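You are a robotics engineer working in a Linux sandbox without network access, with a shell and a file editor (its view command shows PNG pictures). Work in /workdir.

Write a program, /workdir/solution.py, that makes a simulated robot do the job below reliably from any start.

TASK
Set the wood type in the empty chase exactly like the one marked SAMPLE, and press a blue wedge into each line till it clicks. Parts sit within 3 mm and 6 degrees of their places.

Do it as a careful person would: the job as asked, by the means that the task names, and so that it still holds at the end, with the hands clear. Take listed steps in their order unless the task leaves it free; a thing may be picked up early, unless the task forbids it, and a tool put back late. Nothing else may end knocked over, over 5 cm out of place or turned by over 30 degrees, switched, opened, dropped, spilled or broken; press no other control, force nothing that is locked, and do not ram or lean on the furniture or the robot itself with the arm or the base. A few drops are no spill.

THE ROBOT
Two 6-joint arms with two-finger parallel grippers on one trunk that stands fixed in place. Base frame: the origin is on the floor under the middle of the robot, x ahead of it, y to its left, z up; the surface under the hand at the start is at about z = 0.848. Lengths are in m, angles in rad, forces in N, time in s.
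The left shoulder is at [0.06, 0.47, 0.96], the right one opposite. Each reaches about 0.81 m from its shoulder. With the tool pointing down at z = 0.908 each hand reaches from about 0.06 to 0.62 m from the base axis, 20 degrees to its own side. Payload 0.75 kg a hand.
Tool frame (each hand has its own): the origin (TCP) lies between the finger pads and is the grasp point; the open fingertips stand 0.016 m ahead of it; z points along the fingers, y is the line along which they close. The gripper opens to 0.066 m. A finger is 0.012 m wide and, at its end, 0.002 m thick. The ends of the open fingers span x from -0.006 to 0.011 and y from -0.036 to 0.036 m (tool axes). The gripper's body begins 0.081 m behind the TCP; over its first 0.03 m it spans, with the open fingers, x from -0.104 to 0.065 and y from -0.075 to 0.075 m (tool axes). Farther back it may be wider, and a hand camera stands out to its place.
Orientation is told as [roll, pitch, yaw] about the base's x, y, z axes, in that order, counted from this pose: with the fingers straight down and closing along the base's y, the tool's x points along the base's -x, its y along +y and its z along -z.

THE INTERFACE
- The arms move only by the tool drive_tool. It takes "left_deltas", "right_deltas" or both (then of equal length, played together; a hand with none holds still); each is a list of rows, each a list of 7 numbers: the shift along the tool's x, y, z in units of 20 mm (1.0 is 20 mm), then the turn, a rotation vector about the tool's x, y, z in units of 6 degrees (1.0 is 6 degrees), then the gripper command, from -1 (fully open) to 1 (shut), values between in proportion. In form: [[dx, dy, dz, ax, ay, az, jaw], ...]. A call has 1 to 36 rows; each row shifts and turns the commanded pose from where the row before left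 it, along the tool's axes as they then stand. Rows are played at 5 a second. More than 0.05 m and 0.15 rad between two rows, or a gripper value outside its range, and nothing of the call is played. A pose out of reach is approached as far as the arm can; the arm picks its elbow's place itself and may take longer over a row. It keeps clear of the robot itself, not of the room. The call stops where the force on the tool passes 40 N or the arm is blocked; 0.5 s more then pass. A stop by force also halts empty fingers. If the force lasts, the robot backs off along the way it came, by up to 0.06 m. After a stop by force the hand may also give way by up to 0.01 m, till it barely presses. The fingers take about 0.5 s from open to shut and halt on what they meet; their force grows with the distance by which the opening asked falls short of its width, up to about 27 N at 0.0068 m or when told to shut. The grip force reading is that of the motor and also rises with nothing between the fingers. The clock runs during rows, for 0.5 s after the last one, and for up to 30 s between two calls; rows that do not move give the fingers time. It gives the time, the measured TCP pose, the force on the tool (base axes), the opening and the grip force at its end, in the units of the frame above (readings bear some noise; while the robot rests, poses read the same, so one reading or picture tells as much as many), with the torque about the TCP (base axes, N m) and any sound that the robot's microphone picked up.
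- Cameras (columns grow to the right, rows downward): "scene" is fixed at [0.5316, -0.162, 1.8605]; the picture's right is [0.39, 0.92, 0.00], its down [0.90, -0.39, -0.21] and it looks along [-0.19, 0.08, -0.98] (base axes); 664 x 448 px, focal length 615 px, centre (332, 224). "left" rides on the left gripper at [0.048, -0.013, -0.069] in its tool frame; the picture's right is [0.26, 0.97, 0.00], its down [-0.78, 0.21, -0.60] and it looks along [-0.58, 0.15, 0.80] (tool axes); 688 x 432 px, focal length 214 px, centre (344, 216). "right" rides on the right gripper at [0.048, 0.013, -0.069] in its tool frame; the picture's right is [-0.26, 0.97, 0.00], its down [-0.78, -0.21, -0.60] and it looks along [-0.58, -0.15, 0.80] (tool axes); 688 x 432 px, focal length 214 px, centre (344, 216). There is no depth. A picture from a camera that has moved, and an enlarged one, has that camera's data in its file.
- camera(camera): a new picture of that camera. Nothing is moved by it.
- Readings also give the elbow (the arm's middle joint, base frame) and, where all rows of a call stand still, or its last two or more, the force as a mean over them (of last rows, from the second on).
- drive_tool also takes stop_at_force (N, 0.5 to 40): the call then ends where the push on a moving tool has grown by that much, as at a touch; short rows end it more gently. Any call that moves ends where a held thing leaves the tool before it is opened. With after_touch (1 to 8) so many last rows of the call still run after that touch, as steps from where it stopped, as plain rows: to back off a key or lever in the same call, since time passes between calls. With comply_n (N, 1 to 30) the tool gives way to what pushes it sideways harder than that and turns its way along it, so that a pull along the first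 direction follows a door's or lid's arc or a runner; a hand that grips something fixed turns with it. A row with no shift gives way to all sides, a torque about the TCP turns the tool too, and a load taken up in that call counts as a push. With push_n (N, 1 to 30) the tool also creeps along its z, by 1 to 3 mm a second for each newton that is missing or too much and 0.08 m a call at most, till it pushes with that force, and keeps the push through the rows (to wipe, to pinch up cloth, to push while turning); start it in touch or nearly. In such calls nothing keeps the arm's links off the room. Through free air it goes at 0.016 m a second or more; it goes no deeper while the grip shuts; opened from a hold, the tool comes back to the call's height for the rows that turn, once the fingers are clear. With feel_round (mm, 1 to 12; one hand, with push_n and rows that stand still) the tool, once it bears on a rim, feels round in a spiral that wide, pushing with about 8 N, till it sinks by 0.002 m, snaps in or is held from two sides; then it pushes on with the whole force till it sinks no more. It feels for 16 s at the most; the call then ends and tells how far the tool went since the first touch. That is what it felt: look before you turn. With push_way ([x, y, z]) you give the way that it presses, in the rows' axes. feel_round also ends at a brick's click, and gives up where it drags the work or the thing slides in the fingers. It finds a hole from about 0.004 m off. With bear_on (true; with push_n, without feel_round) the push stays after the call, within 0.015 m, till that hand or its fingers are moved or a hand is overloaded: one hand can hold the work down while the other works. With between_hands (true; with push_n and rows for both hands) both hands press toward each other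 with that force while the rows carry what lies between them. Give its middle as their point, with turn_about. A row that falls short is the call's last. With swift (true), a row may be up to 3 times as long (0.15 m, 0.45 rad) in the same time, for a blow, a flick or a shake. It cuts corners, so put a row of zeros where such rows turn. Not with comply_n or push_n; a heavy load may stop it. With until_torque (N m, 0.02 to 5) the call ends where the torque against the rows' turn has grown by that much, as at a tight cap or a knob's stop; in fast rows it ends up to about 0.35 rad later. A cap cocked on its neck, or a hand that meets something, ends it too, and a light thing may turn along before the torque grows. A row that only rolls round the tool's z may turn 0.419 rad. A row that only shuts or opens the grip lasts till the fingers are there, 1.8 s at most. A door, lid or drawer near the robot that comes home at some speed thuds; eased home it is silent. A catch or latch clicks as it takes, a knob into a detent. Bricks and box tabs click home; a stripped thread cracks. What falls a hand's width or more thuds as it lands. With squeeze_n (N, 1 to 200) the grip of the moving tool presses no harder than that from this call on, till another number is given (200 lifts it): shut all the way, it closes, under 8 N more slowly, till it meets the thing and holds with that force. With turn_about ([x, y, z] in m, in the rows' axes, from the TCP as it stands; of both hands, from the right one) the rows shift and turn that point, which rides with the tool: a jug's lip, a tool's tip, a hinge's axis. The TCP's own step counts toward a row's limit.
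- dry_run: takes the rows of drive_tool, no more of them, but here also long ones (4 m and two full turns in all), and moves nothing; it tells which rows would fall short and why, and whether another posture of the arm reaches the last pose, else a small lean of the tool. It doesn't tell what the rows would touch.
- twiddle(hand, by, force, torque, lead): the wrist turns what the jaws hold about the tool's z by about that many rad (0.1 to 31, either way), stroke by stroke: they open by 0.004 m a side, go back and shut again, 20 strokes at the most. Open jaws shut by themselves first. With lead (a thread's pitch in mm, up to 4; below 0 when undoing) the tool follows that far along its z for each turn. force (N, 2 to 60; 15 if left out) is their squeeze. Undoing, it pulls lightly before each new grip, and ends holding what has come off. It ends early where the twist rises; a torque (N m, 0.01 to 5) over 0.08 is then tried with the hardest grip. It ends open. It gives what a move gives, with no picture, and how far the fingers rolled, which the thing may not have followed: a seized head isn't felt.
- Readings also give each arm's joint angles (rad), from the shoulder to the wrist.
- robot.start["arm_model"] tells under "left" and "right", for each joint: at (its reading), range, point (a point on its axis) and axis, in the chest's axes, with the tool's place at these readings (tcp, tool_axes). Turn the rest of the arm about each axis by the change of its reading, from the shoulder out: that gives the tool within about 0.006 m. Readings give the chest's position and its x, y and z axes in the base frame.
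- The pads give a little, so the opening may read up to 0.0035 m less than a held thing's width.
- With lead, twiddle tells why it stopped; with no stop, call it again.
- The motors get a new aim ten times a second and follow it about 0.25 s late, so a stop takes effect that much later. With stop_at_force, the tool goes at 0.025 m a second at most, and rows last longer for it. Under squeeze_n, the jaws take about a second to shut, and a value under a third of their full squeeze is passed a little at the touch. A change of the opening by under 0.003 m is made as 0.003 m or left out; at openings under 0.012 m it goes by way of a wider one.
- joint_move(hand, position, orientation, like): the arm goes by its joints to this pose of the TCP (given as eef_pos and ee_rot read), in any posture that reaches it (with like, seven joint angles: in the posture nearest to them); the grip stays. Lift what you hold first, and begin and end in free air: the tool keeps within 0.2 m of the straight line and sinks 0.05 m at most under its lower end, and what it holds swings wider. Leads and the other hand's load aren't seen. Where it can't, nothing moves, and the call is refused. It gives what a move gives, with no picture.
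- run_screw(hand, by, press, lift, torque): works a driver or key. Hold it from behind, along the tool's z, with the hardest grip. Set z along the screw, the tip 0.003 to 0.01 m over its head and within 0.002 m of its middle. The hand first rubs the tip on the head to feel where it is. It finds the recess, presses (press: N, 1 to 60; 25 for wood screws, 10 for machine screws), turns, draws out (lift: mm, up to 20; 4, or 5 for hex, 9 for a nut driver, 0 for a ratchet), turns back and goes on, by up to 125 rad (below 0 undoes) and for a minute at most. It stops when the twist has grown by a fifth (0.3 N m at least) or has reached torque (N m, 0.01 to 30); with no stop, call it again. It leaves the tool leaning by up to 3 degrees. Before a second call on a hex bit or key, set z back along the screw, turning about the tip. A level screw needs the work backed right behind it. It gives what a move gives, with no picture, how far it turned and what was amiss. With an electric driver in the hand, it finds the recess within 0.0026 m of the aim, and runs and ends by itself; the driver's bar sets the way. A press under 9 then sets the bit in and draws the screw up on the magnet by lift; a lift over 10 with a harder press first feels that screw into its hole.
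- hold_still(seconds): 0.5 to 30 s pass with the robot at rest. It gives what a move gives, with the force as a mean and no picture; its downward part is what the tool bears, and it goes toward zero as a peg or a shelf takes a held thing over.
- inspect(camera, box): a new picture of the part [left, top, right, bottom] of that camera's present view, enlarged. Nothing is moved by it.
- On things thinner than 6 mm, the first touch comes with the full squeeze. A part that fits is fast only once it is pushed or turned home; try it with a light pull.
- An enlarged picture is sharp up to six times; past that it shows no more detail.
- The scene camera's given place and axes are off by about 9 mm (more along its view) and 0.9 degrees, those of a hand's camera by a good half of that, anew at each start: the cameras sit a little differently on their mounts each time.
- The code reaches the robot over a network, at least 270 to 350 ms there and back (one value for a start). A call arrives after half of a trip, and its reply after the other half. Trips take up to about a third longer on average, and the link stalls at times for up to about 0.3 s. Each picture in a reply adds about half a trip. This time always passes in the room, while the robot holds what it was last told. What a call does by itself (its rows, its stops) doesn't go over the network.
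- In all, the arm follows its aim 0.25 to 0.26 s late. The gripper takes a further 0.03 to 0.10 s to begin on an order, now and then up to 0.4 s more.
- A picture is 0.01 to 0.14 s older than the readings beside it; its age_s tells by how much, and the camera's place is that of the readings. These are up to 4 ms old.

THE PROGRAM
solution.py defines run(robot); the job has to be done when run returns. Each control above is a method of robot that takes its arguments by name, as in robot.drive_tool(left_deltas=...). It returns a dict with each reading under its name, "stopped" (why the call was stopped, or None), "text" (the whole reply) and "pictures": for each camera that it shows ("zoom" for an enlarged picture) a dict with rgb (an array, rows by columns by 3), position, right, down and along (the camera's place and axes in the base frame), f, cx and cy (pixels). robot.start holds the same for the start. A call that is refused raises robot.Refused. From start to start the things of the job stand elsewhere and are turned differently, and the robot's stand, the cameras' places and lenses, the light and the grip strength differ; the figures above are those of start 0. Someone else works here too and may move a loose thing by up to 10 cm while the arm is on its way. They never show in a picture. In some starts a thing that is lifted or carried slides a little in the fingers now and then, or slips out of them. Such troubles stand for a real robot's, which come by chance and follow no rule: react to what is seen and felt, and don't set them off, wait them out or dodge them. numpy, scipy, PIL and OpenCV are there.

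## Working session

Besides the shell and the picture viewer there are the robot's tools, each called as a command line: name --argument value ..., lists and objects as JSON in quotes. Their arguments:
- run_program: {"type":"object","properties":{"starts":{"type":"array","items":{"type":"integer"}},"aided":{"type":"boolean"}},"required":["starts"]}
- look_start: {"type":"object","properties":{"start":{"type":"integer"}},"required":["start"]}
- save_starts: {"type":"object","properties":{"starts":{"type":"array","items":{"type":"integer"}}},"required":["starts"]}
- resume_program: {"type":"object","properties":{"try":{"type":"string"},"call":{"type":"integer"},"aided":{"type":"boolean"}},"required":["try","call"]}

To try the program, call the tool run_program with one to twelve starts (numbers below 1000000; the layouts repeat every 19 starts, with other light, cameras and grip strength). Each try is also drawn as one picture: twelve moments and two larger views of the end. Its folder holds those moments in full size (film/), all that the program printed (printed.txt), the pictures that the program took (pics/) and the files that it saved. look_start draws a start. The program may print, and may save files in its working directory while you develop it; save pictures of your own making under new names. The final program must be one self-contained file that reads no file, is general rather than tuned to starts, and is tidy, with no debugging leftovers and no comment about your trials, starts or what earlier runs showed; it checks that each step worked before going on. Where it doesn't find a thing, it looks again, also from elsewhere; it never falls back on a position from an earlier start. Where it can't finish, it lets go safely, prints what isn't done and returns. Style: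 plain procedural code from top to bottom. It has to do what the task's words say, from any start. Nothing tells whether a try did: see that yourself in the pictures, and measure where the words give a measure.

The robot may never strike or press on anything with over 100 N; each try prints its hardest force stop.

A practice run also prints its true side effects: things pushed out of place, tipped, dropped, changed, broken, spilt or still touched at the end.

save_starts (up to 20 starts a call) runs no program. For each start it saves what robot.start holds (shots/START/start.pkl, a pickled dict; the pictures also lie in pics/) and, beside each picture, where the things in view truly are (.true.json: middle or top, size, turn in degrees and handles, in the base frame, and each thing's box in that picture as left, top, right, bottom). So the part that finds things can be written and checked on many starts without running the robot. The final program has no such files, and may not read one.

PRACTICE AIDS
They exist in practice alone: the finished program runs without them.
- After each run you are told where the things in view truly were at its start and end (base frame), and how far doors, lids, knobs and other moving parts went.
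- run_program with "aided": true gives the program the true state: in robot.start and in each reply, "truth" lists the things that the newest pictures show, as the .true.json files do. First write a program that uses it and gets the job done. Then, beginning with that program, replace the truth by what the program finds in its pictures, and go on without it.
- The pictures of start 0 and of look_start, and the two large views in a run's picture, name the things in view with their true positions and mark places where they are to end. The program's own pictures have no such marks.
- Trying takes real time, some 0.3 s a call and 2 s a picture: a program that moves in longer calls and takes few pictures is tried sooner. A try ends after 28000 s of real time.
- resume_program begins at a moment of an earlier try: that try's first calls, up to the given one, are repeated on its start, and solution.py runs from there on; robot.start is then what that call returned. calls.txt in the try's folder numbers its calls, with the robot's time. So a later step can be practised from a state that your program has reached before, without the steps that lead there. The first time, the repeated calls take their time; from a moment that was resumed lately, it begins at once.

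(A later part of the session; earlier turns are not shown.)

```bash
cd /workdir && cat src/p2_scene.py
```

```text
# ---------------------------------------------------------------- reading the table

def take_view(job, camera, pose, point=None, span=None):
    """A picture from a camera standing at pose, enlarged so that it spans so much round a point."""
    wide = job.robot.start["pictures"][camera]
    size = np.array(wide["rgb"].shape[1::-1])
    zoom = 1.0
    if point is not None:
        local = carry(inverse(pose), point)
        zoom = min(6.0, size[1] * local[2] / (span * wide["f"]))
    if zoom < 1.15:
        return view_of(job.robot.camera(camera=camera)["pictures"][camera])
    half = size / zoom / 2
    middle = np.clip(local[:2] / local[2] * wide["f"] + [wide["cx"], wide["cy"]], half, size - half)
    corners = [int(round(value)) for value in np.r_[middle - half, middle + half]]
    return view_of(job.robot.inspect(camera=camera, box=corners)["pictures"]["zoom"])


def scene_view(job, point=None, span=None):
    return take_view(job, "scene", job.scene_pose, point, span)


def find_chases(job, view):
    """Rough poses of the chases in a wide view, best first."""
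    step, middle = 0.004, shift(*WORK_MIDDLE, job.table)
    top = middle @ shift(0, 0, CHASE_SIZE[2])
    maps, grid = top_view(view, top, 0.4, 0.8, step)
    dark = np.where(in_picture(view, project(view, carry(top, grid))), maps[..., DARK] - 0.5, 0)
    points, _, weight = probes(job.frame, np.array([0.0, 0.0, 1.0]))
    weight = weight / np.where(weight > 0, weight[weight > 0].sum(), -weight[weight < 0].sum())
    yaws, scores = np.radians(np.arange(0, 360, 4)), []
    for yaw in yaws:
        stencil = np.zeros((73, 73))
        np.add.at(stencil, tuple(np.rint(carry(turn("z", yaw), points)[:, :2].T / step).astype(int) + 36), weight)
        scores.append(cv2.filter2D(dark, -1, stencil, borderType=cv2.BORDER_CONSTANT))
    scores, poses = np.array(scores), []
    while scores.max() > 0.4 and len(poses) < 4:
        k, i, j = np.unravel_index(scores.argmax(), scores.shape)
        poses.append(middle @ shift(*grid[i, j]) @ turn("z", yaws[k]))
        scores[:, np.linalg.norm(grid - grid[i, j], axis=2) < 0.14] = 0
    return poses


def fit_chase(job, view, rough, height_doubt):
    """The pose, label to the front, of a chase near a rough one, and how well it fits from 0 to 1."""
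    row = box(LINE_LENGTH - 0.004, BODY - 0.004, BLOCK_HEIGHT, WOOD, 0.05)
    screens = [(row, rough @ shift(0, y, CHASE_FLOOR)) for y in LINES if wood_share(view, rough @ shift(0, y, 0)) > 0.05]
    doubt = spread_of(0.004, 0.004, height_doubt, 1e-5, 1e-5, 0.04)
    pose = fit_colours(view, rough, doubt, [(job.frame, rough)], screens)
    pose = max((pose, pose @ turn("z", np.pi)),
               key=lambda way: np.median(sample(view.tones, project(view, carry(way, job.frame.marks))[None])))
    return locate(view, job.frame, [pose], doubt, screens, (7, 5, 3, 2, 2))


def wood_share(view, line):
    face = line @ shift(0, 0, CHASE_FLOOR + BLOCK_HEIGHT)
    return top_view(view, face, LINE_LENGTH / 2, BODY / 2, 0.002)[0][..., WOOD].mean()


def find_tray(job, view):
    """Note the middle of the green tray and the points of its floor that are well off the rim."""
    plane = shift(*WORK_MIDDLE, job.table + TRAY_FLOOR)
    maps, grid = top_view(view, plane, 0.35, 0.7, 0.004)
    labels, _ = ndimage.label(ndimage.binary_opening(maps[..., GREEN] > 0.5, np.ones((2, 2))))
    sizes = np.bincount(labels.ravel(), minlength=2)[1:]
    require(sizes.max() > 800, "the tray is not in sight")
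    middle, size, angle = cv2.minAreaRect(grid[labels == sizes.argmax() + 1][:, :2].astype(np.float32))
    pose = plane @ shift(*middle, 0) @ turn("z", np.radians(angle))
    xs, ys = (np.linspace(-half, half, int(half / 0.005) + 2) for half in np.abs(np.array(size) / 2 - 0.036))
    job.tray, job.floor = pose[:3, 3], carry(pose, [(x, y, 0) for x in xs for y in ys])
    job.slab = box(*size, TRAY_FLOOR, GREEN, 0.1), pose @ shift(0, 0, -TRAY_FLOOR)


def find_lumps(view, middle, known):
    """Points round the middle where a part may lie, other than on the known things, each with
    whether it is on the tray. The biggest come first."""
    step, plane = 0.0015, shift(*middle) @ shift(0, 0, BLOCK_HEIGHT / 2)
    maps, grid = top_view(view, plane, 0.3, 0.3, step)
    covered = np.zeros(view.rgb.shape[:2], np.uint8)
    for model, pose in known:
        corners = np.rint(project(view, carry(pose, model.corners))).astype(np.int32)
        cv2.fillConvexPoly(covered, cv2.convexHull(corners), 1)
    free = ndimage.binary_erosion(sample(covered, project(view, carry(plane, grid)))[..., 0] == 0, np.ones((3, 3)))
    green = maps[..., GREEN] > 0.5
    on_tray = ndimage.binary_fill_holes(green) & ~green
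    coloured = ndimage.binary_closing(free & (maps[..., WOOD] + maps[..., BLUE] > 0.4), np.ones((9, 9)))
    depth = ndimage.gaussian_filter(ndimage.distance_transform_edt((on_tray | coloured) & free), 1.5) * step
    lumps = []
    while depth.max() > 0.0035:
        cell = np.unravel_index(depth.argmax(), depth.shape)
        lumps.append((middle + grid[cell], on_tray[cell]))
        depth[np.linalg.norm(grid - grid[cell], axis=2) < depth[cell] + 0.017] = 0
    return lumps


def read_glyphs(view, pose, length):
    """The glyphs on a stretch of type whose foot has this pose, in the order of its x axis."""
    face, _ = top_view(view, pose @ shift(0, 0, BLOCK_HEIGHT + RELIEF / 2), length / 2, BODY / 2, GRAIN)
    ink = np.pad(face[3:-3, 5:-5, [WOOD, BLUE, GREEN]].sum(axis=2) < 0.5, ((3, 3), (5, 5)))
    labels, count = ndimage.label(ndimage.binary_opening(ink, np.ones((6, 6))))
    glyphs = []
    for k, bounds in enumerate(ndimage.find_objects(labels), 1):
        mask = labels == k
        if mask.sum() * GRAIN ** 2 > 6e-5:
            glyphs.append(SimpleNamespace(
                mask=mask, colour=RED if face[..., RED][mask].mean() > 0.4 else DARK,
                size=np.array(mask[bounds].shape) * GRAIN,
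                shape=cv2.resize(mask[bounds].astype(np.float32), (8, 8), interpolation=cv2.INTER_AREA)))
    return glyphs


def glyph_gap(a, b):
    return np.abs(a.shape - b.shape).mean() + 10 * np.abs(a.size - b.size).sum() + (a.colour != b.colour)


def read_line(job, foot):
    """The glyphs of a line from its closed end on, and the end (1 or -1) at which its wedge is."""
    view = scene_view(job, carry(foot, [0, 0, BLOCK_HEIGHT]), 0.175)
    face, grid = top_view(view, foot @ shift(0, 0, WEDGE_HEIGHT), LINE_LENGTH / 2, BODY / 2, 0.001)
    blue = face[..., BLUE].mean(axis=1) > 0.5
    require(blue.sum() * 0.001 > WEDGE_WIDTH / 2, "a line of the sample shows no wedge")
    wedge_end = int(np.sign(grid[blue, 0, 0].mean()))
    glyphs = read_glyphs(view, foot @ shift(-wedge_end * WEDGE_WIDTH / 2, 0, 0), LINE_LENGTH - WEDGE_WIDTH - 0.001)
    return glyphs[::wedge_end], wedge_end


def greenness(view, pose, half_x, half_y, step):
    """Green over red, which tells the tray from wood even in shadow, on a top view grid."""
    grid = top_view(view, pose, half_x, half_y, step)[1]
    red, green, _ = cv2.split(sample(view.tones, project(view, carry(pose, grid))))
    return green / red, grid


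def measure_side(view, pose, rough):
    """How far along a pose's x axis lies the side of a block that is roughly that far out."""
    faces_eye = carry(inverse(pose), view.pose[:3, 3])[0] > rough
    green, grid = greenness(view, pose @ shift(rough, 0, 0.0 if faces_eye else BLOCK_HEIGHT), 0.0025, 0.005, GRAIN / 2)
    rise = np.maximum(np.gradient(green.mean(axis=1)), 1e-6) ** 4
    return rough + rise @ grid[:, 0, 0] / rise.sum()


def read_block(view, point):
    """The block that stands at a point on the tray, read from each side: (glyph, width, body, yaw)."""
    green, grid = greenness(view, shift(*point) @ shift(0, 0, BLOCK_HEIGHT / 2), 0.035, 0.035, GRAIN)
    wood = ndimage.binary_closing(cv2.blur(green, (3, 3)) < 1.0, np.ones((7, 7)))
    labels, _ = ndimage.label(wood)
    sizes = np.bincount(labels[np.linalg.norm(grid, axis=2) < 0.02], minlength=2)[1:]
    if sizes.max() * GRAIN ** 2 < 1e-4:
        return []
    outline = cv2.convexHull(grid[labels == sizes.argmax() + 1][:, :2].astype(np.float32))[:, 0]
    ray = point - view.pose[:3, 3]
    yaws = np.radians(np.arange(360).reshape(4, 90))
    axes = np.stack([np.cos(yaws), np.sin(yaws)], axis=-1)
    sides = (axes @ outline.T).max(axis=-1) - np.abs(axes @ ray[:2] / ray[2]) * BLOCK_HEIGHT / 2
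    k = np.argmin((sides[0] + sides[2]) * (sides[1] + sides[3]))
    poses = [shift(*point) @ turn("z", yaw) for yaw in yaws[:, k]]
    sides = [measure_side(view, pose, rough) for pose, rough in zip(poses, sides[:, k])]
    readings = []
    for quarter, pose in enumerate(poses):
        right, back, left, front = np.roll(sides, -quarter)
        glyphs = read_glyphs(view, pose @ shift((right - left) / 2, (back - front) / 2, 0), left + right)
        readings += [(glyph, left + right, back + front, yaw_of(pose)) for glyph in glyphs]
    return readings


def read_sample(job, wide):
    """Find both chases, read the sample and note, line by line, which kind of part goes where."""
    job.sample = job.chase = None
    for rough in find_chases(job, wide):
        if job.sample is None or job.chase is None:
            view = scene_view(job, rough[:3, 3], 0.27)
            pose, fit = max((fit_chase(job, view, rough @ turn("z", yaw), 0.015) for yaw in (0, np.pi / 2)), key=lambda found: found[1])
            if fit > 0.8 and min(wood_share(view, pose @ shift(0, y, 0)) for y in LINES) > 0.1:
                job.sample = pose
            elif fit > 0.8:
                job.chase = pose
    require(job.sample is not None and job.chase is not None, "the two chases are not in sight")
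    job.table = job.chase[2, 3]
    texts = [read_line(job, job.sample @ shift(0, y, CHASE_FLOOR)) for y in LINES]

    find_tray(job, wide)
    view = scene_view(job, job.tray, 0.38)
    readings = [reading for point, on_tray in find_lumps(view, job.tray, []) if on_tray
                for reading in read_block(scene_view(job, point, 0.12), point)]
    require(readings, "there is no type on the tray")
    wedge, kinds, lines = solid(WEDGE, BLUE, 0.0015), {}, []
    for y, (glyphs, wedge_end) in zip(LINES, texts):
        models = []
        for glyph in glyphs:
            gaps = [glyph_gap(glyph, other) + 40 * abs(body - BODY) for other, _, body, _ in readings]
            best = int(np.argmin(gaps))
            note("glyph", best, readings[best][1] * 1e3, readings[best][2] * 1e3, np.sort(gaps)[:5] * 100, np.sort([glyph_gap(readings[best][0], readings[k][0]) for k in kinds])[:2] * 100)
            require(gaps[best] < 0.25, "a letter of the sample is not on the tray")
            best = next(k for k in [*kinds, best] if glyph_gap(readings[k][0], readings[best][0]) < 0.12)
            models.append(kinds.setdefault(best, block_model(*readings[best][:2])))
        widths = np.array([model.size[0] for model in models + [wedge]])
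        require(abs(widths.sum() - LINE_LENGTH) < 0.008, "a line of the sample was misread")
        widths += (LINE_LENGTH - 0.001 - widths.sum()) / len(widths)
        places = wedge_end * (np.cumsum(widths) - widths / 2 - LINE_LENGTH / 2)
        lines.append([SimpleNamespace(model=model, place=shift(x, y, CHASE_FLOOR), way=wedge_end,
                                      seated=False, filled=False, locked=False, setbacks=0)
                      for model, x in zip(models + [wedge], places)])
    job.lines, job.kinds = lines, [wedge, *kinds.values()]
    job.upright = np.angle(sum(np.exp(1j * readings[k][3]) for k, model in kinds.items() if not model.symmetric))


def parts_set(job):
    return [(slot.model, job.chase @ slot.place) for line in job.lines for slot in line if slot.filled]


def parts_known(job):
    return [(slot.model, job.sample @ slot.place) for line in job.lines for slot in line] + parts_set(job) + job.loose


def follow_chase(job, wide):
    """Measure the chase anew, wherever it has got to. Gives a close view of it."""
    view = scene_view(job, job.chase[:3, 3], 0.25)
    pose, fit = fit_chase(job, view, job.chase, 1e-5)
    if fit < 0.8:
        note("CHASE LOST", fit)
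        rough = min(find_chases(job, wide), key=lambda rough: distance(rough, job.chase), default=job.chase)
        view = scene_view(job, rough[:3, 3], 0.25)
        pose, fit = max((fit_chase(job, view, rough @ turn("z", yaw), 1e-5) for yaw in (0, np.pi / 2)), key=lambda found: found[1])
    note("chase", pose[:3, 3] * 1e3, np.degrees(yaw_of(pose)), fit)
    require(fit > 0.75, "the chase is not in sight")
    job.chase = pose
    return view


def is_there(job, view, model, pose, screens=(), least=0.86):
    """Whether the picture shows this very kind of part at the pose, the right way round."""
    own = likeness(view, model, pose, screens, SLACK)
    if pose[2, 2] < 0.95:
        return own > least - 0.06
    rival = max(likeness(view, kind, pose @ turn("z", yaw), screens, SLACK) for kind in job.kinds for yaw in (0, np.pi)
                if kind is not model or (yaw and not model.symmetric))
    if own < max(0.9, rival - 0.005):
        note("doubt", model.size[0] * 1e3, own, rival)
    return own > max(least, rival - 0.02)


def leniency(setbacks):
    """How much poorer a match will do after so many setbacks."""
    return 0.02 * np.clip(setbacks - 1, 0, 4)


def is_set(job, view, slot):
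    """Whether the picture shows a slot's part in its place."""
    place = job.chase @ slot.place
    screens = [other for other in parts_set(job) if 0.001 < distance(other[1], place) < 0.04]
    pose = max((place @ shift(x, y, 0) for x in np.linspace(-0.0025, 0.0025, 9) for y in (-0.0008, 0, 0.0008)),
               key=lambda pose: likeness(view, slot.model, pose, screens))
    least = 0.86 - leniency(slot.setbacks) if slot.model.glyph else 0.94 - leniency(slot.setbacks - 3)
    note("check" if is_there(job, view, slot.model, pose, screens, least) else "UNSOUND", to_twist(inverse(place) @ pose) * 1e3, slot.model.size[0] * 1e3, likeness(view, slot.model, pose, screens, SLACK))
    return is_there(job, view, slot.model, pose, screens, least)


def check_lines(job, view):
    """Till its line is locked, a part that was seated counts as set only while it is seen in its slot.

    Parts that follow an emptied slot have to come out again.
    """
    for line in job.lines:
        for k, slot in enumerate(line):
            slot.seated = all(other.seated for other in line[:k + 1])
            slot.filled = line[-1].locked or (slot.seated and is_set(job, view, slot))


def in_chase(chase, point, margin=0.0):
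    return np.all(np.abs(carry(inverse(chase), point)[:2]) < CHASE_SIZE[:2] / 2 + margin)


def is_stray(job, part):
    """Whether a loose part is not upright, or lies on a chase or on other parts."""
    pose = part[1]
    return pose[2, 2] < 0.9999 or pose[2, 3] > job.table + TRAY_FLOOR + 0.001


def solids(job):
    """All that a part may lie on or a finger may meet."""
    return parts_known(job) + [(bar, chase @ place) for chase in (job.chase, job.sample) for bar, place in job.frame.bars]


def let_rest(job, view, model, pose):
    """Slide a pose along the line of sight to the lowest place where it cuts into nothing."""
    middle = middle_of(model, pose)
    points = middle + (carry(pose, model.edges[::2, 0]) - middle) * [0.8, 0.8, 1]
    ray = view.pose[:3, 3] - middle
    slides = np.outer(job.table + np.arange(0, 0.04, 0.001) - points[:, 2].min(), ray / ray[2])
    room = clearance(points + slides[:, None] + [0, 0, 0.0005], near(middle, solids(job) + [job.slab], 0.04))
    return shift(*slides[np.argmax(room.min(axis=1) > 0)]) @ pose


def match(view, model, start, sigmas, screens):
    """Fit a part near a pose that is uncertain by sigmas in the base's axes: (score, model, pose)."""
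    doubt = spread_about(frame(start[:3, :3].T, model.middle), *sigmas)
    start = fit_colours(view, start, doubt, [(model, start)], screens)
    pose, fit = locate(view, model, [start], doubt, screens, (5, 3, 2))
    hidden = 1 - in_sight(view, carry(pose, model.skin[::7, 0]), screens).mean()
    score = (fit + 3 * likeness(view, model, pose, screens, SLACK)) / 4 - ramp(hidden, 0.5, 1.5)
    if not model.glyph:
        score += 0.03 - 0.1 * unevenness(view, model, pose, screens)
    return score, model, pose


def best_of(matches):
    return max(matches, key=lambda found: found[0])


def match_standing(job, view, point, screens):
    """The best match of an upright part near a point."""
    pose = shift(*point) @ turn("z", job.upright)
    for quarters, slack, swing in ((1, 0.004, 0.8), (4, 0.001, 0.08)):
        score, model, pose = best_of(match(view, kind, pose @ turn("z", quarter * np.pi / 2), (slack, slack, 1e-5, 1e-5, 1e-5, swing), screens)
                                     for kind in job.kinds for quarter in range(quarters))
        pose = let_rest(job, view, model, pose)
    known = yaw_of(job.last_put) if distance(job.last_put, pose) < 0.02 else job.upright
    return score, model, pose @ turn("z", np.pi * (model.symmetric and np.cos(yaw_of(pose) - known) < 0))


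def match_toppled(view, kind, middle, screens):
    """The best match of a part of this kind that has fallen over or, if that fits clearly better, leans."""
    flat, leaning = [], []
    for tip in (frame(), turn("x", np.pi / 2), turn("y", np.pi / 2), turn("x", np.pi)):
        model = kind if tip[2, 2] > 0.5 else kind.faceless
        for yaw in np.arange(8) * np.pi / 4:
            start = shift(*middle) @ turn("z", yaw) @ tip @ shift(*-model.middle)
            leaning.append(match(view, model, start, (0.003, 0.003, 1e-5, 0.15, 0.15, 0.3), screens))
            if tip[2, 2] < 0.5:
                flat.append(match(view, model, start, (0.003, 0.003, 1e-5, 1e-5, 1e-5, 0.3), screens))
    leaning.sort(key=lambda found: -found[0])
    leaning += [match(view, *found[1:], (0.001, 0.001, 1e-5, 0.2, 0.2, 0.1), screens) for found in leaning[:8]]
    return best_of(flat + [(score - (0.07 if pose[2, 2] > 0.95 else 0.035), model, pose) for score, model, pose in leaning])


def tell_top(job, view, kind, pose, screens):
    """Of the poses in which a part has much the same outline as in this one, the likeliest."""
    pivot = shift(*kind.middle)
    doubt = spread_about(pivot, 0.001, 0.001, 0.001, 0.02, 0.02, 0.02)
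    expected = job.last_put if distance(job.last_put @ pivot, pose @ pivot) < 0.025 else pose
    poses = [pose @ pivot @ turn("x", half * np.pi) @ turn("z", quarter * np.pi / 2) @ inverse(pivot)
             for half in range(2) for quarter in range(4)]
    return max(poses, key=lambda way: locate(view, kind, [way], doubt, screens, (5, 3, 2))[1]
               + 0.001 * np.sum(way[:3, :3] * expected[:3, :3]))


def identify(job, view, point):
    """The part not yet known that lies at a point, as (model, pose), or None."""
    screens = near(point, parts_known(job), 0.04)
    score, model, pose = match_standing(job, view, point, screens)
    first = score
    if score < 0.93 or not model.glyph:
        toppled = [match_toppled(view, kind, middle_of(model, pose), screens)
                   for kind in missing(job) if kind.colour == model.colour]
        better = [found for found in toppled if found[0] > max(0.89, score + (0.02 if model.glyph else 0.01))]
        if better:
            score, model, pose = best_of(better)
            pose = let_rest(job, view, model, tell_top(job, view, model.kind, pose, screens) if model.glyph else pose)
    part = model.kind if pose[2, 2] > 0.5 else model.kind.faceless, pose
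    behind = carry(pose, model.skin[::7, 0])
    behind += 0.1 * unit(behind - view.pose[:3, 3])
    fresh = in_sight(view, behind, [other for other in screens if other[0].colour == model.colour]).mean() > 0.3
    wanted = not is_stray(job, part) or is_missing(job, model.kind)
    note("identify", model.size[0] * 1e3, pose[:3, 3] * 1e3, np.degrees(yaw_of(pose)), pose[2, :3], np.array([first, score]) * 100, fresh, wanted, view=(view, *part, screens))
    return part if score > 0.85 - leniency(job.setbacks) / 2 and fresh and wanted else None


def is_missing(job, kind):
    """Whether fewer parts of a kind are at hand than are still needed."""
    at_hand = [model for model, _ in job.loose] + [arm.load for arm in job.arms.values() if arm.load]
    needed = sum(slot.model is kind and not slot.filled for line in job.lines for slot in line)
    return needed > sum(model.kind is kind for model in at_hand)


def missing(job):
    return [kind for kind in job.kinds if is_missing(job, kind)]


def find_changes(job, wide):
    """Points of the table that look different since all the parts were last at hand, the plainest first."""
    plane = shift(*WORK_MIDDLE, job.table + TRAY_FLOOR)
    points = carry(plane, top_view(wide, plane, 0.4, 0.8, 0.002)[1])
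    pixels = project(wide, points + [0, 0, BLOCK_HEIGHT])
    change = np.abs(sample(wide.maps - job.before.maps, pixels)[..., [WOOD, BLUE]]).sum(axis=2) * in_picture(wide, pixels)
    change, found = ndimage.gaussian_filter(change, 4), []
    while change.max() > 0.15 and len(found) < 8:
        found.append(points[np.unravel_index(change.argmax(), change.shape)])
        change[np.linalg.norm(points - found[-1], axis=2) < 0.025] = 0
    return found


def examine(job, points, close_view):
    """Look closely at one point after another for as long as parts are missing."""
    for point in points:
        if missing(job) and not near(point + [0, 0, BLOCK_HEIGHT / 2], parts_known(job), 0.002):
            part = identify(job, close_view(point), point)
            job.loose += [part] if part else []


def survey(job):
    """Look the table over: where the tray and the chase are, what is set and what lies loose."""
    wide = scene_view(job)
    job.before = job.before or wide
    find_tray(job, wide)
    view = follow_chase(job, wide)
    check_lines(job, view)
    on_chase = [point for point, _ in find_lumps(view, job.chase[:3, 3] + [0, 0, CHASE_FLOOR], parts_set(job))
                if in_chase(job.chase, point)]
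    view = scene_view(job, job.tray, 0.38)
    job.loose = [part for part in job.loose if not is_stray(job, part) and is_there(job, view, *part)]
    for elsewhere in ([], on_chase + find_changes(job, wide)):
        on_tray = [point for point, inside in find_lumps(view, job.tray, job.loose) if inside]
        examine(job, elsewhere + on_tray, lambda point: scene_view(job, point, 0.12))
    if not missing(job) and not any(is_stray(job, part) for part in job.loose):
        job.before = wide
    note("survey", len(job.loose), "missing", len(missing(job)))
```

```bash
cd /workdir && cat src/p3_arm.py
```

```text
# ---------------------------------------------------------------- the arms

def new_arm(start, hand):
    """What is known of an arm: its aim, its friction, its camera's mount and its reading errors."""
    aim = frame(Rotation.from_euler("xyz", start[hand + "_ee_rot"]).as_matrix() @ DOWN, start[hand + "_eef_pos"])
    return SimpleNamespace(aim=aim, opening=0.066, mount=inverse(aim) @ view_of(start["pictures"][hand]).pose,
                           lag=np.zeros((6, 10)), lag_doubt=np.tile(np.eye(10), (6, 1, 1)),
                           errors=np.zeros(16), doubt=spread_of(*ARM_ERRORS), misses=0, calibrated=False, load=None, grasp=None)


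def read_joints(job, hand):
    rotation = Rotation.from_euler("xyz", job.reading[hand + "_ee_rot"]).as_matrix() @ DOWN
    return joints_for(hand, frame(rotation, job.reading[hand + "_eef_pos"]))


def true_tool(hand, errors, q):
    """The tool pose for read joints, given the errors of the joints, the scene frame and the tool."""
    return shift(*errors[6:9]) @ turn("z", errors[9]) @ forward(hand, q + errors[:6]) @ from_twist(errors[10:])


def joints_to_read(job, hand, tools):
    errors = job.arms[hand].errors
    scene = shift(*errors[6:9]) @ turn("z", errors[9])
    return joints_for(hand, inverse(scene) @ tools @ inverse(from_twist(errors[10:]))) - errors[:6]


def tool_now(job, hand):
    return true_tool(hand, job.arms[hand].errors, read_joints(job, hand))


def play(job, hand, aims):
    """Send a series of aims to an arm, listening for a click and minding its load."""
    arm, rows = job.arms[hand], []
    for aim in aims:
        twist = to_twist(inverse(arm.aim) @ aim)
        count = int(max(np.linalg.norm(twist[:3]) / 0.045, np.linalg.norm(twist[3:]) / 0.14)) + 1
        for part in [arm.aim @ from_twist(twist * k / count) for k in range(1, count + 1)]:
            row = to_twist(inverse(arm.aim) @ part) / np.repeat([0.02, np.radians(6)], 3)
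            rows.append([float(value) for value in row] + [float(1 - arm.opening / 0.033)])
            arm.aim = part
    for first in range(0, len(rows), 36):
        job.reading = job.robot.drive_tool(**{hand + "_deltas": rows[first:first + 36]})
        job.clicked |= "click" in job.reading["text"] or "snap" in job.reading["text"]
        stopped = job.reading["stopped"] or ("out of reach" in job.reading["text"] and "a pose is out of reach")
        if stopped:
            arm.aim = forward(hand, read_joints(job, hand))
        dropped = arm.load is not None and job.reading[hand + "_width"] < 0.006
        if dropped:
            arm.load = None
        require(not dropped, "a part slipped out of the fingers")
        require(not stopped, stopped)


def set_jaws(job, hand, opening):
    job.arms[hand].opening = opening
    play(job, hand, [job.arms[hand].aim] * 2)
    return job.reading[hand + "_width"]


def lag_of(job, hand, q, way):
    """How far each joint stays behind its aim when it goes that way, and the terms this is learnt from."""
    reach = np.linalg.norm((forward(hand, q)[:3, 3] - shoulder(hand))[:2]) - 0.5
    posture = 0.008 * (q - [0.0, 0.5, 1.3, 0.0, 1.1, 0.0])
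    terms = np.array([[0.008, 0.05 * reach, 0.004 * sign, 0.02 * sign * reach, *posture] for sign in way])
    return way * FRICTION + np.sum(terms * job.arms[hand].lag, axis=1), terms


def learn_lag(arm, terms, way, short):
    for j in np.flatnonzero(way):
        spread = arm.lag_doubt[j] @ terms[j]
        gain = spread / (terms[j] @ spread + 0.004 ** 2)
        arm.lag[j] += gain * np.clip(short[j], -0.02, 0.02)
        arm.lag_doubt[j] -= np.outer(gain, spread)
        arm.lag_doubt[j, 0, 0] += 0.02


def move(job, hand, goals, step=0.03, press=None):
    """Go through tool poses on straight lines, leading each joint by its lag.

    A move that may touch something is given press, the force with which it is to bear down.
    After any other, what is left over corrects the lag.
    """
    arm, q = job.arms[hand], read_joints(job, hand)
    aim = np.clip(joints_for(hand, arm.aim), *np.sort([q + lag_of(job, hand, q, np.full(6, sign))[0] for sign in (-1, 1)], axis=0))
    way, start, aims = np.zeros(6), tool_now(job, hand), []
    for goal in goals:
        first, last = joints_to_read(job, hand, start), joints_to_read(job, hand, goal)
        levers = np.array([forward(hand, last)[2, 3] - forward(hand, last + nudge)[2, 3] for nudge in 1e-5 * np.eye(6)]) / 1e-5
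        count = int(max(np.linalg.norm(goal[:3, 3] - start[:3, 3]) / step, np.abs(last - first).max() / (4 * max(step, 0.008)))) + 1
        for share in np.arange(1, count + 1) / count:
            tool = true_tool(hand, arm.errors, first + share * (last - first))
            tool[:3, 3] = start[:3, 3] + share * (goal[:3, 3] - start[:3, 3])
            target = joints_to_read(job, hand, tool) + (press or 0.0) * levers / STIFFNESS
            moving = np.abs(target - q) > 0.001
            way[moving], q[moving] = np.sign(target - q)[moving], target[moving]
            aim[way != 0] = (q + lag_of(job, hand, q, way)[0])[way != 0]
            aims.append(forward(hand, np.clip(aim, *JOINT_LIMITS)))
        start = goal
    play(job, hand, aims + aims[-1:])
    if press is None:
        learn_lag(arm, lag_of(job, hand, q, way)[1], way, q - read_joints(job, hand))


def settle(job, hand, goal, within=0.0015, tries=4):
    """Repeat small corrections till the fingertips are at the goal. The height counts for less."""
    for attempt in range(tries + 1):
        tool = tool_now(job, hand)
        miss = np.linalg.norm((carry(tool, PAD) - carry(goal, PAD)) * [1, 1, 0.6])
        if attempt == tries or max(miss, np.linalg.norm(to_twist(inverse(goal) @ tool)[3:]) / 9) < within:
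            break
        move(job, hand, [goal], 0.01)
    require(miss < 0.005, "the hand did not get to its place")


def raised(pose, height):
    return shift(0, 0, height) @ pose


def tool_over(point, heading, tilt, skew=0.0):
    """The tool with its pads at a point, its camera toward heading and its fingers tilted that way."""
    return shift(*point) @ turn("z", heading + np.pi) @ frame(DOWN) @ turn("y", tilt) @ turn("x", skew) @ shift(*-PAD)


def travel(job, hand, goals):
    """Go up, across above everything that stands in the work area, and down to the goal."""
    here, level = tool_now(job, hand), job.table + 0.075
    way = [raised(pose, max(0.0, level - pose[2, 3])) for pose in (here, goals[0])]
    move(job, hand, way + goals)


def park(job, hand):
    point, heading = ((0.30, 0.58, 1.02), -1.57) if hand == "left" else ((0.12, -0.22, 1.02), 2.2)
    goal = tool_over(point, heading, 0.0)
    if np.linalg.norm(goal[:3, 3] - tool_now(job, hand)[:3, 3]) > 0.04:
        move(job, hand, [raised(tool_now(job, hand), max(0.0, 0.97 - tool_now(job, hand)[2, 3])), goal], 0.04)


def hand_view(job, hand, point=None, span=None):
    tool = tool_now(job, hand)
    camera = tool @ job.arms[hand].mount
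    view = take_view(job, hand, camera, point, span)
    view.pose, view.tool, view.opening = camera, tool, job.reading[hand + "_width"]
    return view


def guess_mounts(views, mount):
    """A few places round the given one from which the fingertips' outline would fall on edges."""
    across_view = np.arange(-0.018, 0.0181, 0.0012)
    offsets = np.stack(np.meshgrid(across_view, across_view, 1.8 * across_view), axis=-1).reshape(-1, 3) @ mount[:3, :3].T
    score = -20 * np.sum(offsets ** 2, axis=1)
    for view in views:
        view.pose = mount
        points, ways = finger_model(view.opening)[::2].transpose(1, 0, 2)
        across = unit(project(view, points + 1e-4 * ways) - project(view, points))[:, ::-1] * [-1, 1]
        tones, pixels = cv2.GaussianBlur(view.tones, (0, 0), 2.0), project(view, points - offsets[:, None])
        rise = sample(tones, pixels - 4 * across) - sample(tones, pixels + 4 * across)
        score += np.maximum(np.tanh(0.7 * rise.max(axis=2)), -0.5 * np.tanh(rise.min(axis=2))).mean(axis=1)
    guesses = []
    for _ in range(4):
        guesses.append(shift(*offsets[score.argmax()]) @ mount)
        score[np.linalg.norm(offsets - offsets[score.argmax()], axis=1) < 0.003] = -np.inf
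    return guesses


def fit_mount(views, mount, fitted):
    """Draw a guess of the camera's pose on the hand onto the fingertips. Also gives the share of outline found."""
    stiffness = np.linalg.inv(spread_of(0.006, 0.006, 0.009, 0.003, 0.003, 0.003))
    for reach in (8, 6, 4, 3, 2):
        gaps, found = [], []
        for view in views:
            view.pose = fitted
            points, ways = finger_model(view.opening).transpose(1, 0, 2)
            pixels, across, clear = find_edges(view, points, ways, reach)
            moved = [carry(fitted @ from_twist(-nudge) @ inverse(fitted), points)
                     for nudge in np.vstack([np.zeros(6), 1e-5 * np.eye(6)])]
            gaps.append(np.sum((project(view, moved) - pixels) * across, axis=2))
            found.append(clear)
        step, share = robust_step(np.hstack(gaps), np.hstack(found), reach, stiffness, to_twist(inverse(mount) @ fitted))
        fitted = fitted @ from_twist(step)
    return fitted, share


def calibrate(job, hand):
    """Find where the hand's camera sits by looking at the fingertips over the table."""
    arm, views, fits = job.arms[hand], [], [(None, 0.0)]
    for k in range(7):
        arm.opening = (0.064, 0.046)[k % 2]
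        point = (0.42 + 0.03 * job.setbacks, SIDE[hand] * (0.42 - 0.05 * k), 1.03)
        move(job, hand, [tool_over(point, -SIDE[hand] * np.pi / 2, 0.3)], 0.04)
        set_jaws(job, hand, arm.opening)
        views.append(hand_view(job, hand, carry(tool_now(job, hand), [0.003, 0, 0]), 0.09))
        if k > 0:
            fits += [fit_mount(views[-2:], arm.mount, guess) for guess in guess_mounts(views[-2:], arm.mount)]
        mount, share = max(fits, key=lambda fit: fit[1])
        if share > 0.95:
            break
    note("mount", hand, to_twist(inverse(arm.mount) @ mount) * 1e3, share)
    require(share > 0.8, "a hand camera does not show its fingertips")
    arm.mount, arm.calibrated = mount, True


def apparent_doubt(job, hand, pose):
    """How a thing's apparent pose depends on the arm's errors, and the covariance of that pose."""
    arm, q = job.arms[hand], read_joints(job, hand)
    believed = inverse(pose) @ true_tool(hand, arm.errors, q)
    slopes = np.array([to_twist(believed @ inverse(true_tool(hand, arm.errors + nudge, q)) @ pose)
                       for nudge in 1e-5 * np.eye(len(arm.errors))]).T / 1e-5
    return slopes, slopes @ arm.doubt @ slopes.T + spread_of(0.0015, 0.0015, 0.0015, 0.012, 0.012, 0.02)


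def sight(job, hand, model, pose, beside):
    """Measure a thing's pose with the hand's camera and learn the arm's errors from it.

    While those are little known, the things beside it help.
    """
    arm = job.arms[hand]
    slopes, usual = apparent_doubt(job, hand, pose)
    blur = np.sqrt(np.trace(usual[:3, :3]) / 3)
    view = hand_view(job, hand, middle_of(model, pose), model.size.max() + 0.04 + 10 * blur + 0.02 * job.setbacks)
    beside = [thing for thing in beside if distance(thing[1], pose) < 0.13]
    held = [(arm.load, view.tool @ inverse(arm.grasp))] if arm.load else []
    rough = blur > 0.006 and model is not job.frame
    astray = usual + spread_about(frame(pose[:3, :3].T, model.middle), 0.004, 0.004, 0.008, 0.15, 0.15, 0.15)
    doubts = [usual] if rough or model is job.frame else [astray] * 2 if is_stray(job, (model, pose)) else [usual, astray]
    seen = pose
    for doubt in doubts:
        start = seen if doubt is doubts[0] else pose
        seen = fit_colours(view, start, doubt, [(model, start)] + (beside if rough else []), held)
        screens = held + [(other, seen @ inverse(pose) @ place if doubt is usual else place) for other, place in beside]
        if rough:
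            found = likeness(view, model, seen, screens, 2 * SLACK) > 0.8
            doubt = doubt + spread_of(0.002, 0.002, 0.003, 0.03, 0.03, 0.01)
            fit = likeness(view, model, seen, screens, 2 * SLACK)
        else:
            seen, fit = locate(view, model, [pose, seen], doubt, screens)
            least = 0.86 - leniency(job.setbacks)
            found = fit > least - 0.09 and (model is job.frame or is_there(job, view, model, seen, screens, least))
        note("rough" if rough else "sight" if doubt is usual else "astray", hand, model.size[0] * 1e3, "blur", blur * 1e3, to_twist(inverse(pose) @ seen) * 1e3, fit, view=(view, model, seen, screens))
        if found:
            break
    arm.misses = 0 if found else arm.misses + (not is_stray(job, (model, pose)))
    require(found, "a thing is not where it was last seen")
    gain = arm.doubt @ slopes.T @ np.linalg.inv(doubt)
    arm.errors += gain @ to_twist(inverse(pose) @ seen)
    arm.doubt = arm.doubt - gain @ slopes @ arm.doubt + 0.004 * spread_of(*ARM_ERRORS)
    return tool_now(job, hand) @ inverse(view.tool) @ seen


def sight_held(job, hand):
    """Measure how the load sits in the fingers. False if the picture doesn't tell."""
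    arm = job.arms[hand]
    model, pad = arm.load, arm.grasp @ shift(*PAD)
    closing = np.round(pad[:3, 1])
    pad[:3, :3] = cv2.Rodrigues(np.cross(pad[:3, 1], closing))[0] @ pad[:3, :3]
    pad[:3, 3] -= closing * np.dot(closing, pad[:3, 3] - model.middle)
    pose = tool_now(job, hand) @ shift(*PAD) @ inverse(pad)
    view = hand_view(job, hand, middle_of(model, pose), 0.075)
    seen, fit = pose, 0.0
    for slack, swing in [(1, 0.0)] + [(3, swing) for swing in (0.0, 0.7, -0.7, 1.4, -1.4)]:
        if not swing or fit < 0.8:
            start = pose @ pad @ turn("y", swing) @ inverse(pad)
            doubt = spread_about(pad, 0.002 * slack, 0.0004, 0.002 * slack, 0.005, 0.04 * slack ** 2, 0.008)
            other, better = locate(view, model, [start, fit_colours(view, start, doubt, [(model, start)])], doubt)
            if better > fit + 0.04:
                seen, fit = other, better
    note("held", hand, model.size[0] * 1e3, to_twist(inverse(pad) @ inverse(pose) @ seen @ pad) * 1e3, fit, view=(view, model, seen, ()))
    if fit > 0.72:
        arm.grasp = inverse(seen) @ view.tool
    return fit > 0.72
```

```bash
cd /workdir && cat src/p4_work.py
```

```text
# ---------------------------------------------------------------- planning

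def strain(job, hand, tools):
    """How unwelcome tool poses are to an arm; infinite where it can't take them."""
    q = joints_to_read(job, hand, tools)
    cost = 2 * ramp(q[..., 2], 0.95, 0.5) ** 2 + ramp(np.abs(q[..., 5]), 2.7, 2.95) ** 2
    able = (q[..., 2] > 0.5) & (np.abs(q[..., 5]) < 2.95) & (q[..., 1] < 1.17) & (q[..., 4] < 2.0) & (q[..., 4] > 0.3)
    lowest = (tools[..., 2, :3] @ HAND_CORNERS.T).min(axis=-1) + tools[..., 2, 3]
    return np.where(able & (np.abs(q[..., 3]) < 2.0) & (lowest > job.table + 0.033), cost, np.inf)


def eased(job, hand, tool, most):
    """The nearest pose to this one that the arm can take, tipped about the line between the pads."""
    angles = sorted(np.linspace(-most, most, 21), key=abs)
    tools = np.array([tool @ shift(*PAD) @ turn("y", angle) @ shift(*-PAD) for angle in angles])
    able = np.isfinite(strain(job, hand, tools))
    require(able.any(), "the hand can't take the pose that a part needs")
    return tools[able.argmax()]


def whim(job, count):
    """Chance costs that grow with the setbacks, so that what failed is tried in another way."""
    return job.dice.random(count) * max(job.setbacks - 1, 0)


def grasps_of(job, model, up=(0, 0, 1)):
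    """Ways to hold a part from above, that being up in its frame: tool poses in that frame, widths and costs.

    The skew ones reach farther; the part squares itself up as the fingers shut.
    """
    axes = np.roll(np.eye(3), np.argmax(np.abs(up)) + 1, axis=0)
    axes[:, 1:] *= np.sign(axes[:, 2] @ up)
    size = np.abs(model.size @ axes)
    above = size[2] / 2 - 0.004 if axes[2, 2] > 0.5 else 0.003
    choices = [(quarter, tilt, 0.0) for quarter in range(4) for tilt in np.radians(np.arange(-45, 36, 5))]
    choices += [(quarter, tilt, skew) for quarter in range(4) for tilt in (-0.6, 0.5) for skew in (-0.25, 0.25)]
    tools = [tool_over((0, 0, above - 0.008 * abs(skew)), quarter * np.pi / 2, tilt, skew) for quarter, tilt, skew in choices]
    quarters, tilts, skews = np.array(choices).T
    costs = ((tilts - 0.26) / 0.35) ** 2 + 0.3 * (quarters % 2) + 14 * np.abs(skews) + whim(job, len(tools))
    return frame(axes, model.middle) @ tools, np.where(quarters % 2, size[0], size[1]), costs


def setting_cost(tools):
    """A part goes into its line only when it is held across that line."""
    return np.where(np.abs(tools[:, 1, 1]) > 0.99, 1.0 * (tools[:, 0, 0] > 0), np.inf)


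def crowding(job, part, tools, widths):
    """How nearly the fingers, opened round a part, would meet other things; infinite where they would."""
    tip = np.array([(x, side * out, z) for side in (-1, 1)
                    for x, out, z in ((0, 0.001, 0.014), (0.01, 0.001, 0.014), (-0.003, 0.007, 0.002), (0.013, 0.007, 0.002),
                                      (0, -0.003, 0.014), (0.01, -0.003, 0.014))])
    sides = np.repeat([(0, -1, 0), (0, 1, 0)], len(tip) // 2, axis=0)
    tools = part[1] @ tools
    points = (tip + sides * (widths[:, None, None] / 2 + 0.007)) @ tools[:, :3, :3].transpose(0, 2, 1) + tools[:, None, :3, 3]
    others = [other for other in near(middle_of(*part), solids(job), 0.05) if other is not part]
    room = clearance(points, others).min(axis=-1)
    return np.where(room > -0.002, 4 * ramp(room, 0.008, -0.002) ** 2, np.inf)


def plan_move(job, part, goals, goal_costs, final=False):
    """The cheapest way to take a part to one of the goals. A final move ends in the chase."""
    model, pose = part
    tools, widths, costs = grasps_of(job, model, pose[2, :3])
    costs = costs + crowding(job, part, tools, widths) + (setting_cost(tools) if final else 0.0)
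    plans = []
    goals, goal_costs = goals[np.isfinite(goal_costs)], goal_costs[np.isfinite(goal_costs)]
    for hand in SIDE:
        taking = costs + strain(job, hand, pose @ tools)
        for k in np.flatnonzero(np.isfinite(taking) & (len(goals) > 0)):
            total = taking[k] + strain(job, hand, goals @ tools[k]) + goal_costs
            plans.append(SimpleNamespace(cost=total.min(), hand=hand, part=part, grasp=tools[k], width=widths[k],
                                         goal=goals[total.argmin()], final=final))
    return cheapest(plans)


def cheapest(plans):
    return min([SimpleNamespace(cost=np.inf, goal=None), *plans], key=lambda plan: plan.cost)


def tray_spots(job):
    yaws = [turn("z", yaw) for yaw in job.upright + np.radians(np.arange(0, 360, 15))]
    return (np.array([shift(*point) for point in job.floor])[:, None] @ yaws).reshape(-1, 4, 4)


def room_cost(job, spots, others):
    """How tight it is at spots on the tray; infinite where a part and the open fingers don't fit."""
    if not others:
        return np.zeros(len(spots))
    room = np.linalg.norm(spots[:, None, :2, 3] - [middle_of(*other)[:2] for other in others], axis=2).min(axis=1)
    room -= 0.006 * np.abs(np.sin(2 * (np.arctan2(spots[:, 1, 0], spots[:, 0, 0]) - job.upright)))
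    return np.where(room > 0.047, ramp(room, 0.058, 0.047) ** 2, np.inf)


def onward_cost(job, model, spots, goal):
    """What it would cost to set a part from each of the spots."""
    tools, _, costs = grasps_of(job, model)
    onward = np.full(len(spots), np.inf)
    for hand in SIDE:
        there = costs + setting_cost(tools) + strain(job, hand, goal @ tools)
        for k in np.flatnonzero(np.isfinite(there) & (there < there.min() + 6)):
            onward = np.minimum(onward, there[k] + strain(job, hand, spots @ tools[k]))
    return onward


def others_than(job, part):
    return [other for other in job.loose if other is not part]


def plan_way_clear(job, part, place=None):
    """Move the nearest other part to a free spot: away from a place meant for this part, or else from its side."""
    others, spots = others_than(job, part), tray_spots(job)
    if place is None:
        place, others = part[1], near(middle_of(*part), others, 0.03)
    blockers = sorted(others, key=lambda other: distance(other[1], place))[:1]
    return cheapest(plan_move(job, other, spots, room_cost(job, spots, job.loose + [(part[0], place)])) for other in blockers)


def plan_step(job, slot):
    """The next move toward filling a slot: straight there, by way of a better spot, or making room."""
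    goal, spots, plans = job.chase @ slot.place, tray_spots(job), []
    onward = onward_cost(job, slot.model, spots, goal)
    for part in job.loose:
        if part[0] is not slot.model or is_stray(job, part):
            continue
        others = others_than(job, part)
        plans.append(plan_move(job, part, goal[None], np.zeros(1), True))
        if plans[-1].cost < 1.5:
            continue
        plans.append(plan_move(job, part, spots, onward + room_cost(job, spots, others) + 1.0))
        ideal = plan_move(job, part, spots, onward + 4.0)
        if ideal.cost <= plans[-1].cost:
            plans.append(plan_way_clear(job, part, ideal.goal))
            plans[-1].cost = min(ideal.cost, 100.0) if np.isfinite(plans[-1].cost) else np.inf
    return cheapest(plans)


def resting_places(job, model, others):
    """Poses on the tray, upright or not, in which a part may be let go of, and how good they are."""
    spots = job.dice.permutation(tray_spots(job))
    room = room_cost(job, spots, others)
    spots, room = spots[np.isfinite(room)][:500], room[np.isfinite(room)][:500]
    places, costs = [], []
    for axis in "xy":
        for quarter in range(4):
            for lean in (0.0, 0.18, -0.18, 0.36, -0.36):
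                pose = turn(axis, quarter * np.pi / 2 + lean) @ shift(*-model.middle)
                places.append(spots @ raised(pose, -carry(pose, model.skin[:, 0])[:, 2].min()))
                faces_away = places[-1][:, 0, 2] * (quarter % 2)
                costs.append(2 * room + 25 * min(quarter, 4 - quarter) + 10 * abs(lean) + 3 * faces_away)
    return np.concatenate(places), np.concatenate(costs)


def plan_tidying(job):
    """The move that takes the topmost stray part that can be taken to the tray, righting it as far as it goes."""
    strays = sorted((part for part in job.loose if is_stray(job, part)), key=lambda part: -middle_of(*part)[2])
    for part in strays:
        plan = plan_move(job, part, *resting_places(job, part[0], others_than(job, part)))
        if np.isfinite(plan.cost):
            return plan
    return cheapest(plan_way_clear(job, part) for part in strays)


def plan_put_back(job, hand):
    """A free place on the tray for the part that a hand is left holding, else where it came from."""
    arm = job.arms[hand]
    places, costs = resting_places(job, arm.load, job.loose)
    costs = costs + strain(job, hand, places @ arm.grasp) + whim(job, len(costs))
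    return places[costs.argmin()] if np.isfinite(costs).any() else arm.taken_at @ inverse(arm.grasp)


def plan_press(job, slot):
    """The hand that is to press a wedge, and its pose in the chase's frame."""
    tools, _, costs = grasps_of(job, slot.model)
    for tool in tools:
        corner = FINGERTIP - [0.004 * np.sign(np.round(tool[2, 0], 2)), 0, 0]
        tool[:3, 3] += [0.0015 * slot.way, 0, WEDGE_HEIGHT] - carry(tool, corner)
    tools = slot.place @ tools
    totals = {hand: costs + strain(job, hand, job.chase @ tools) for hand in SIDE}
    hand = min(SIDE, key=lambda hand: totals[hand].min())
    require(np.isfinite(totals[hand].min()), "a wedge is out of reach")
    return hand, tools[totals[hand].argmin()]
```

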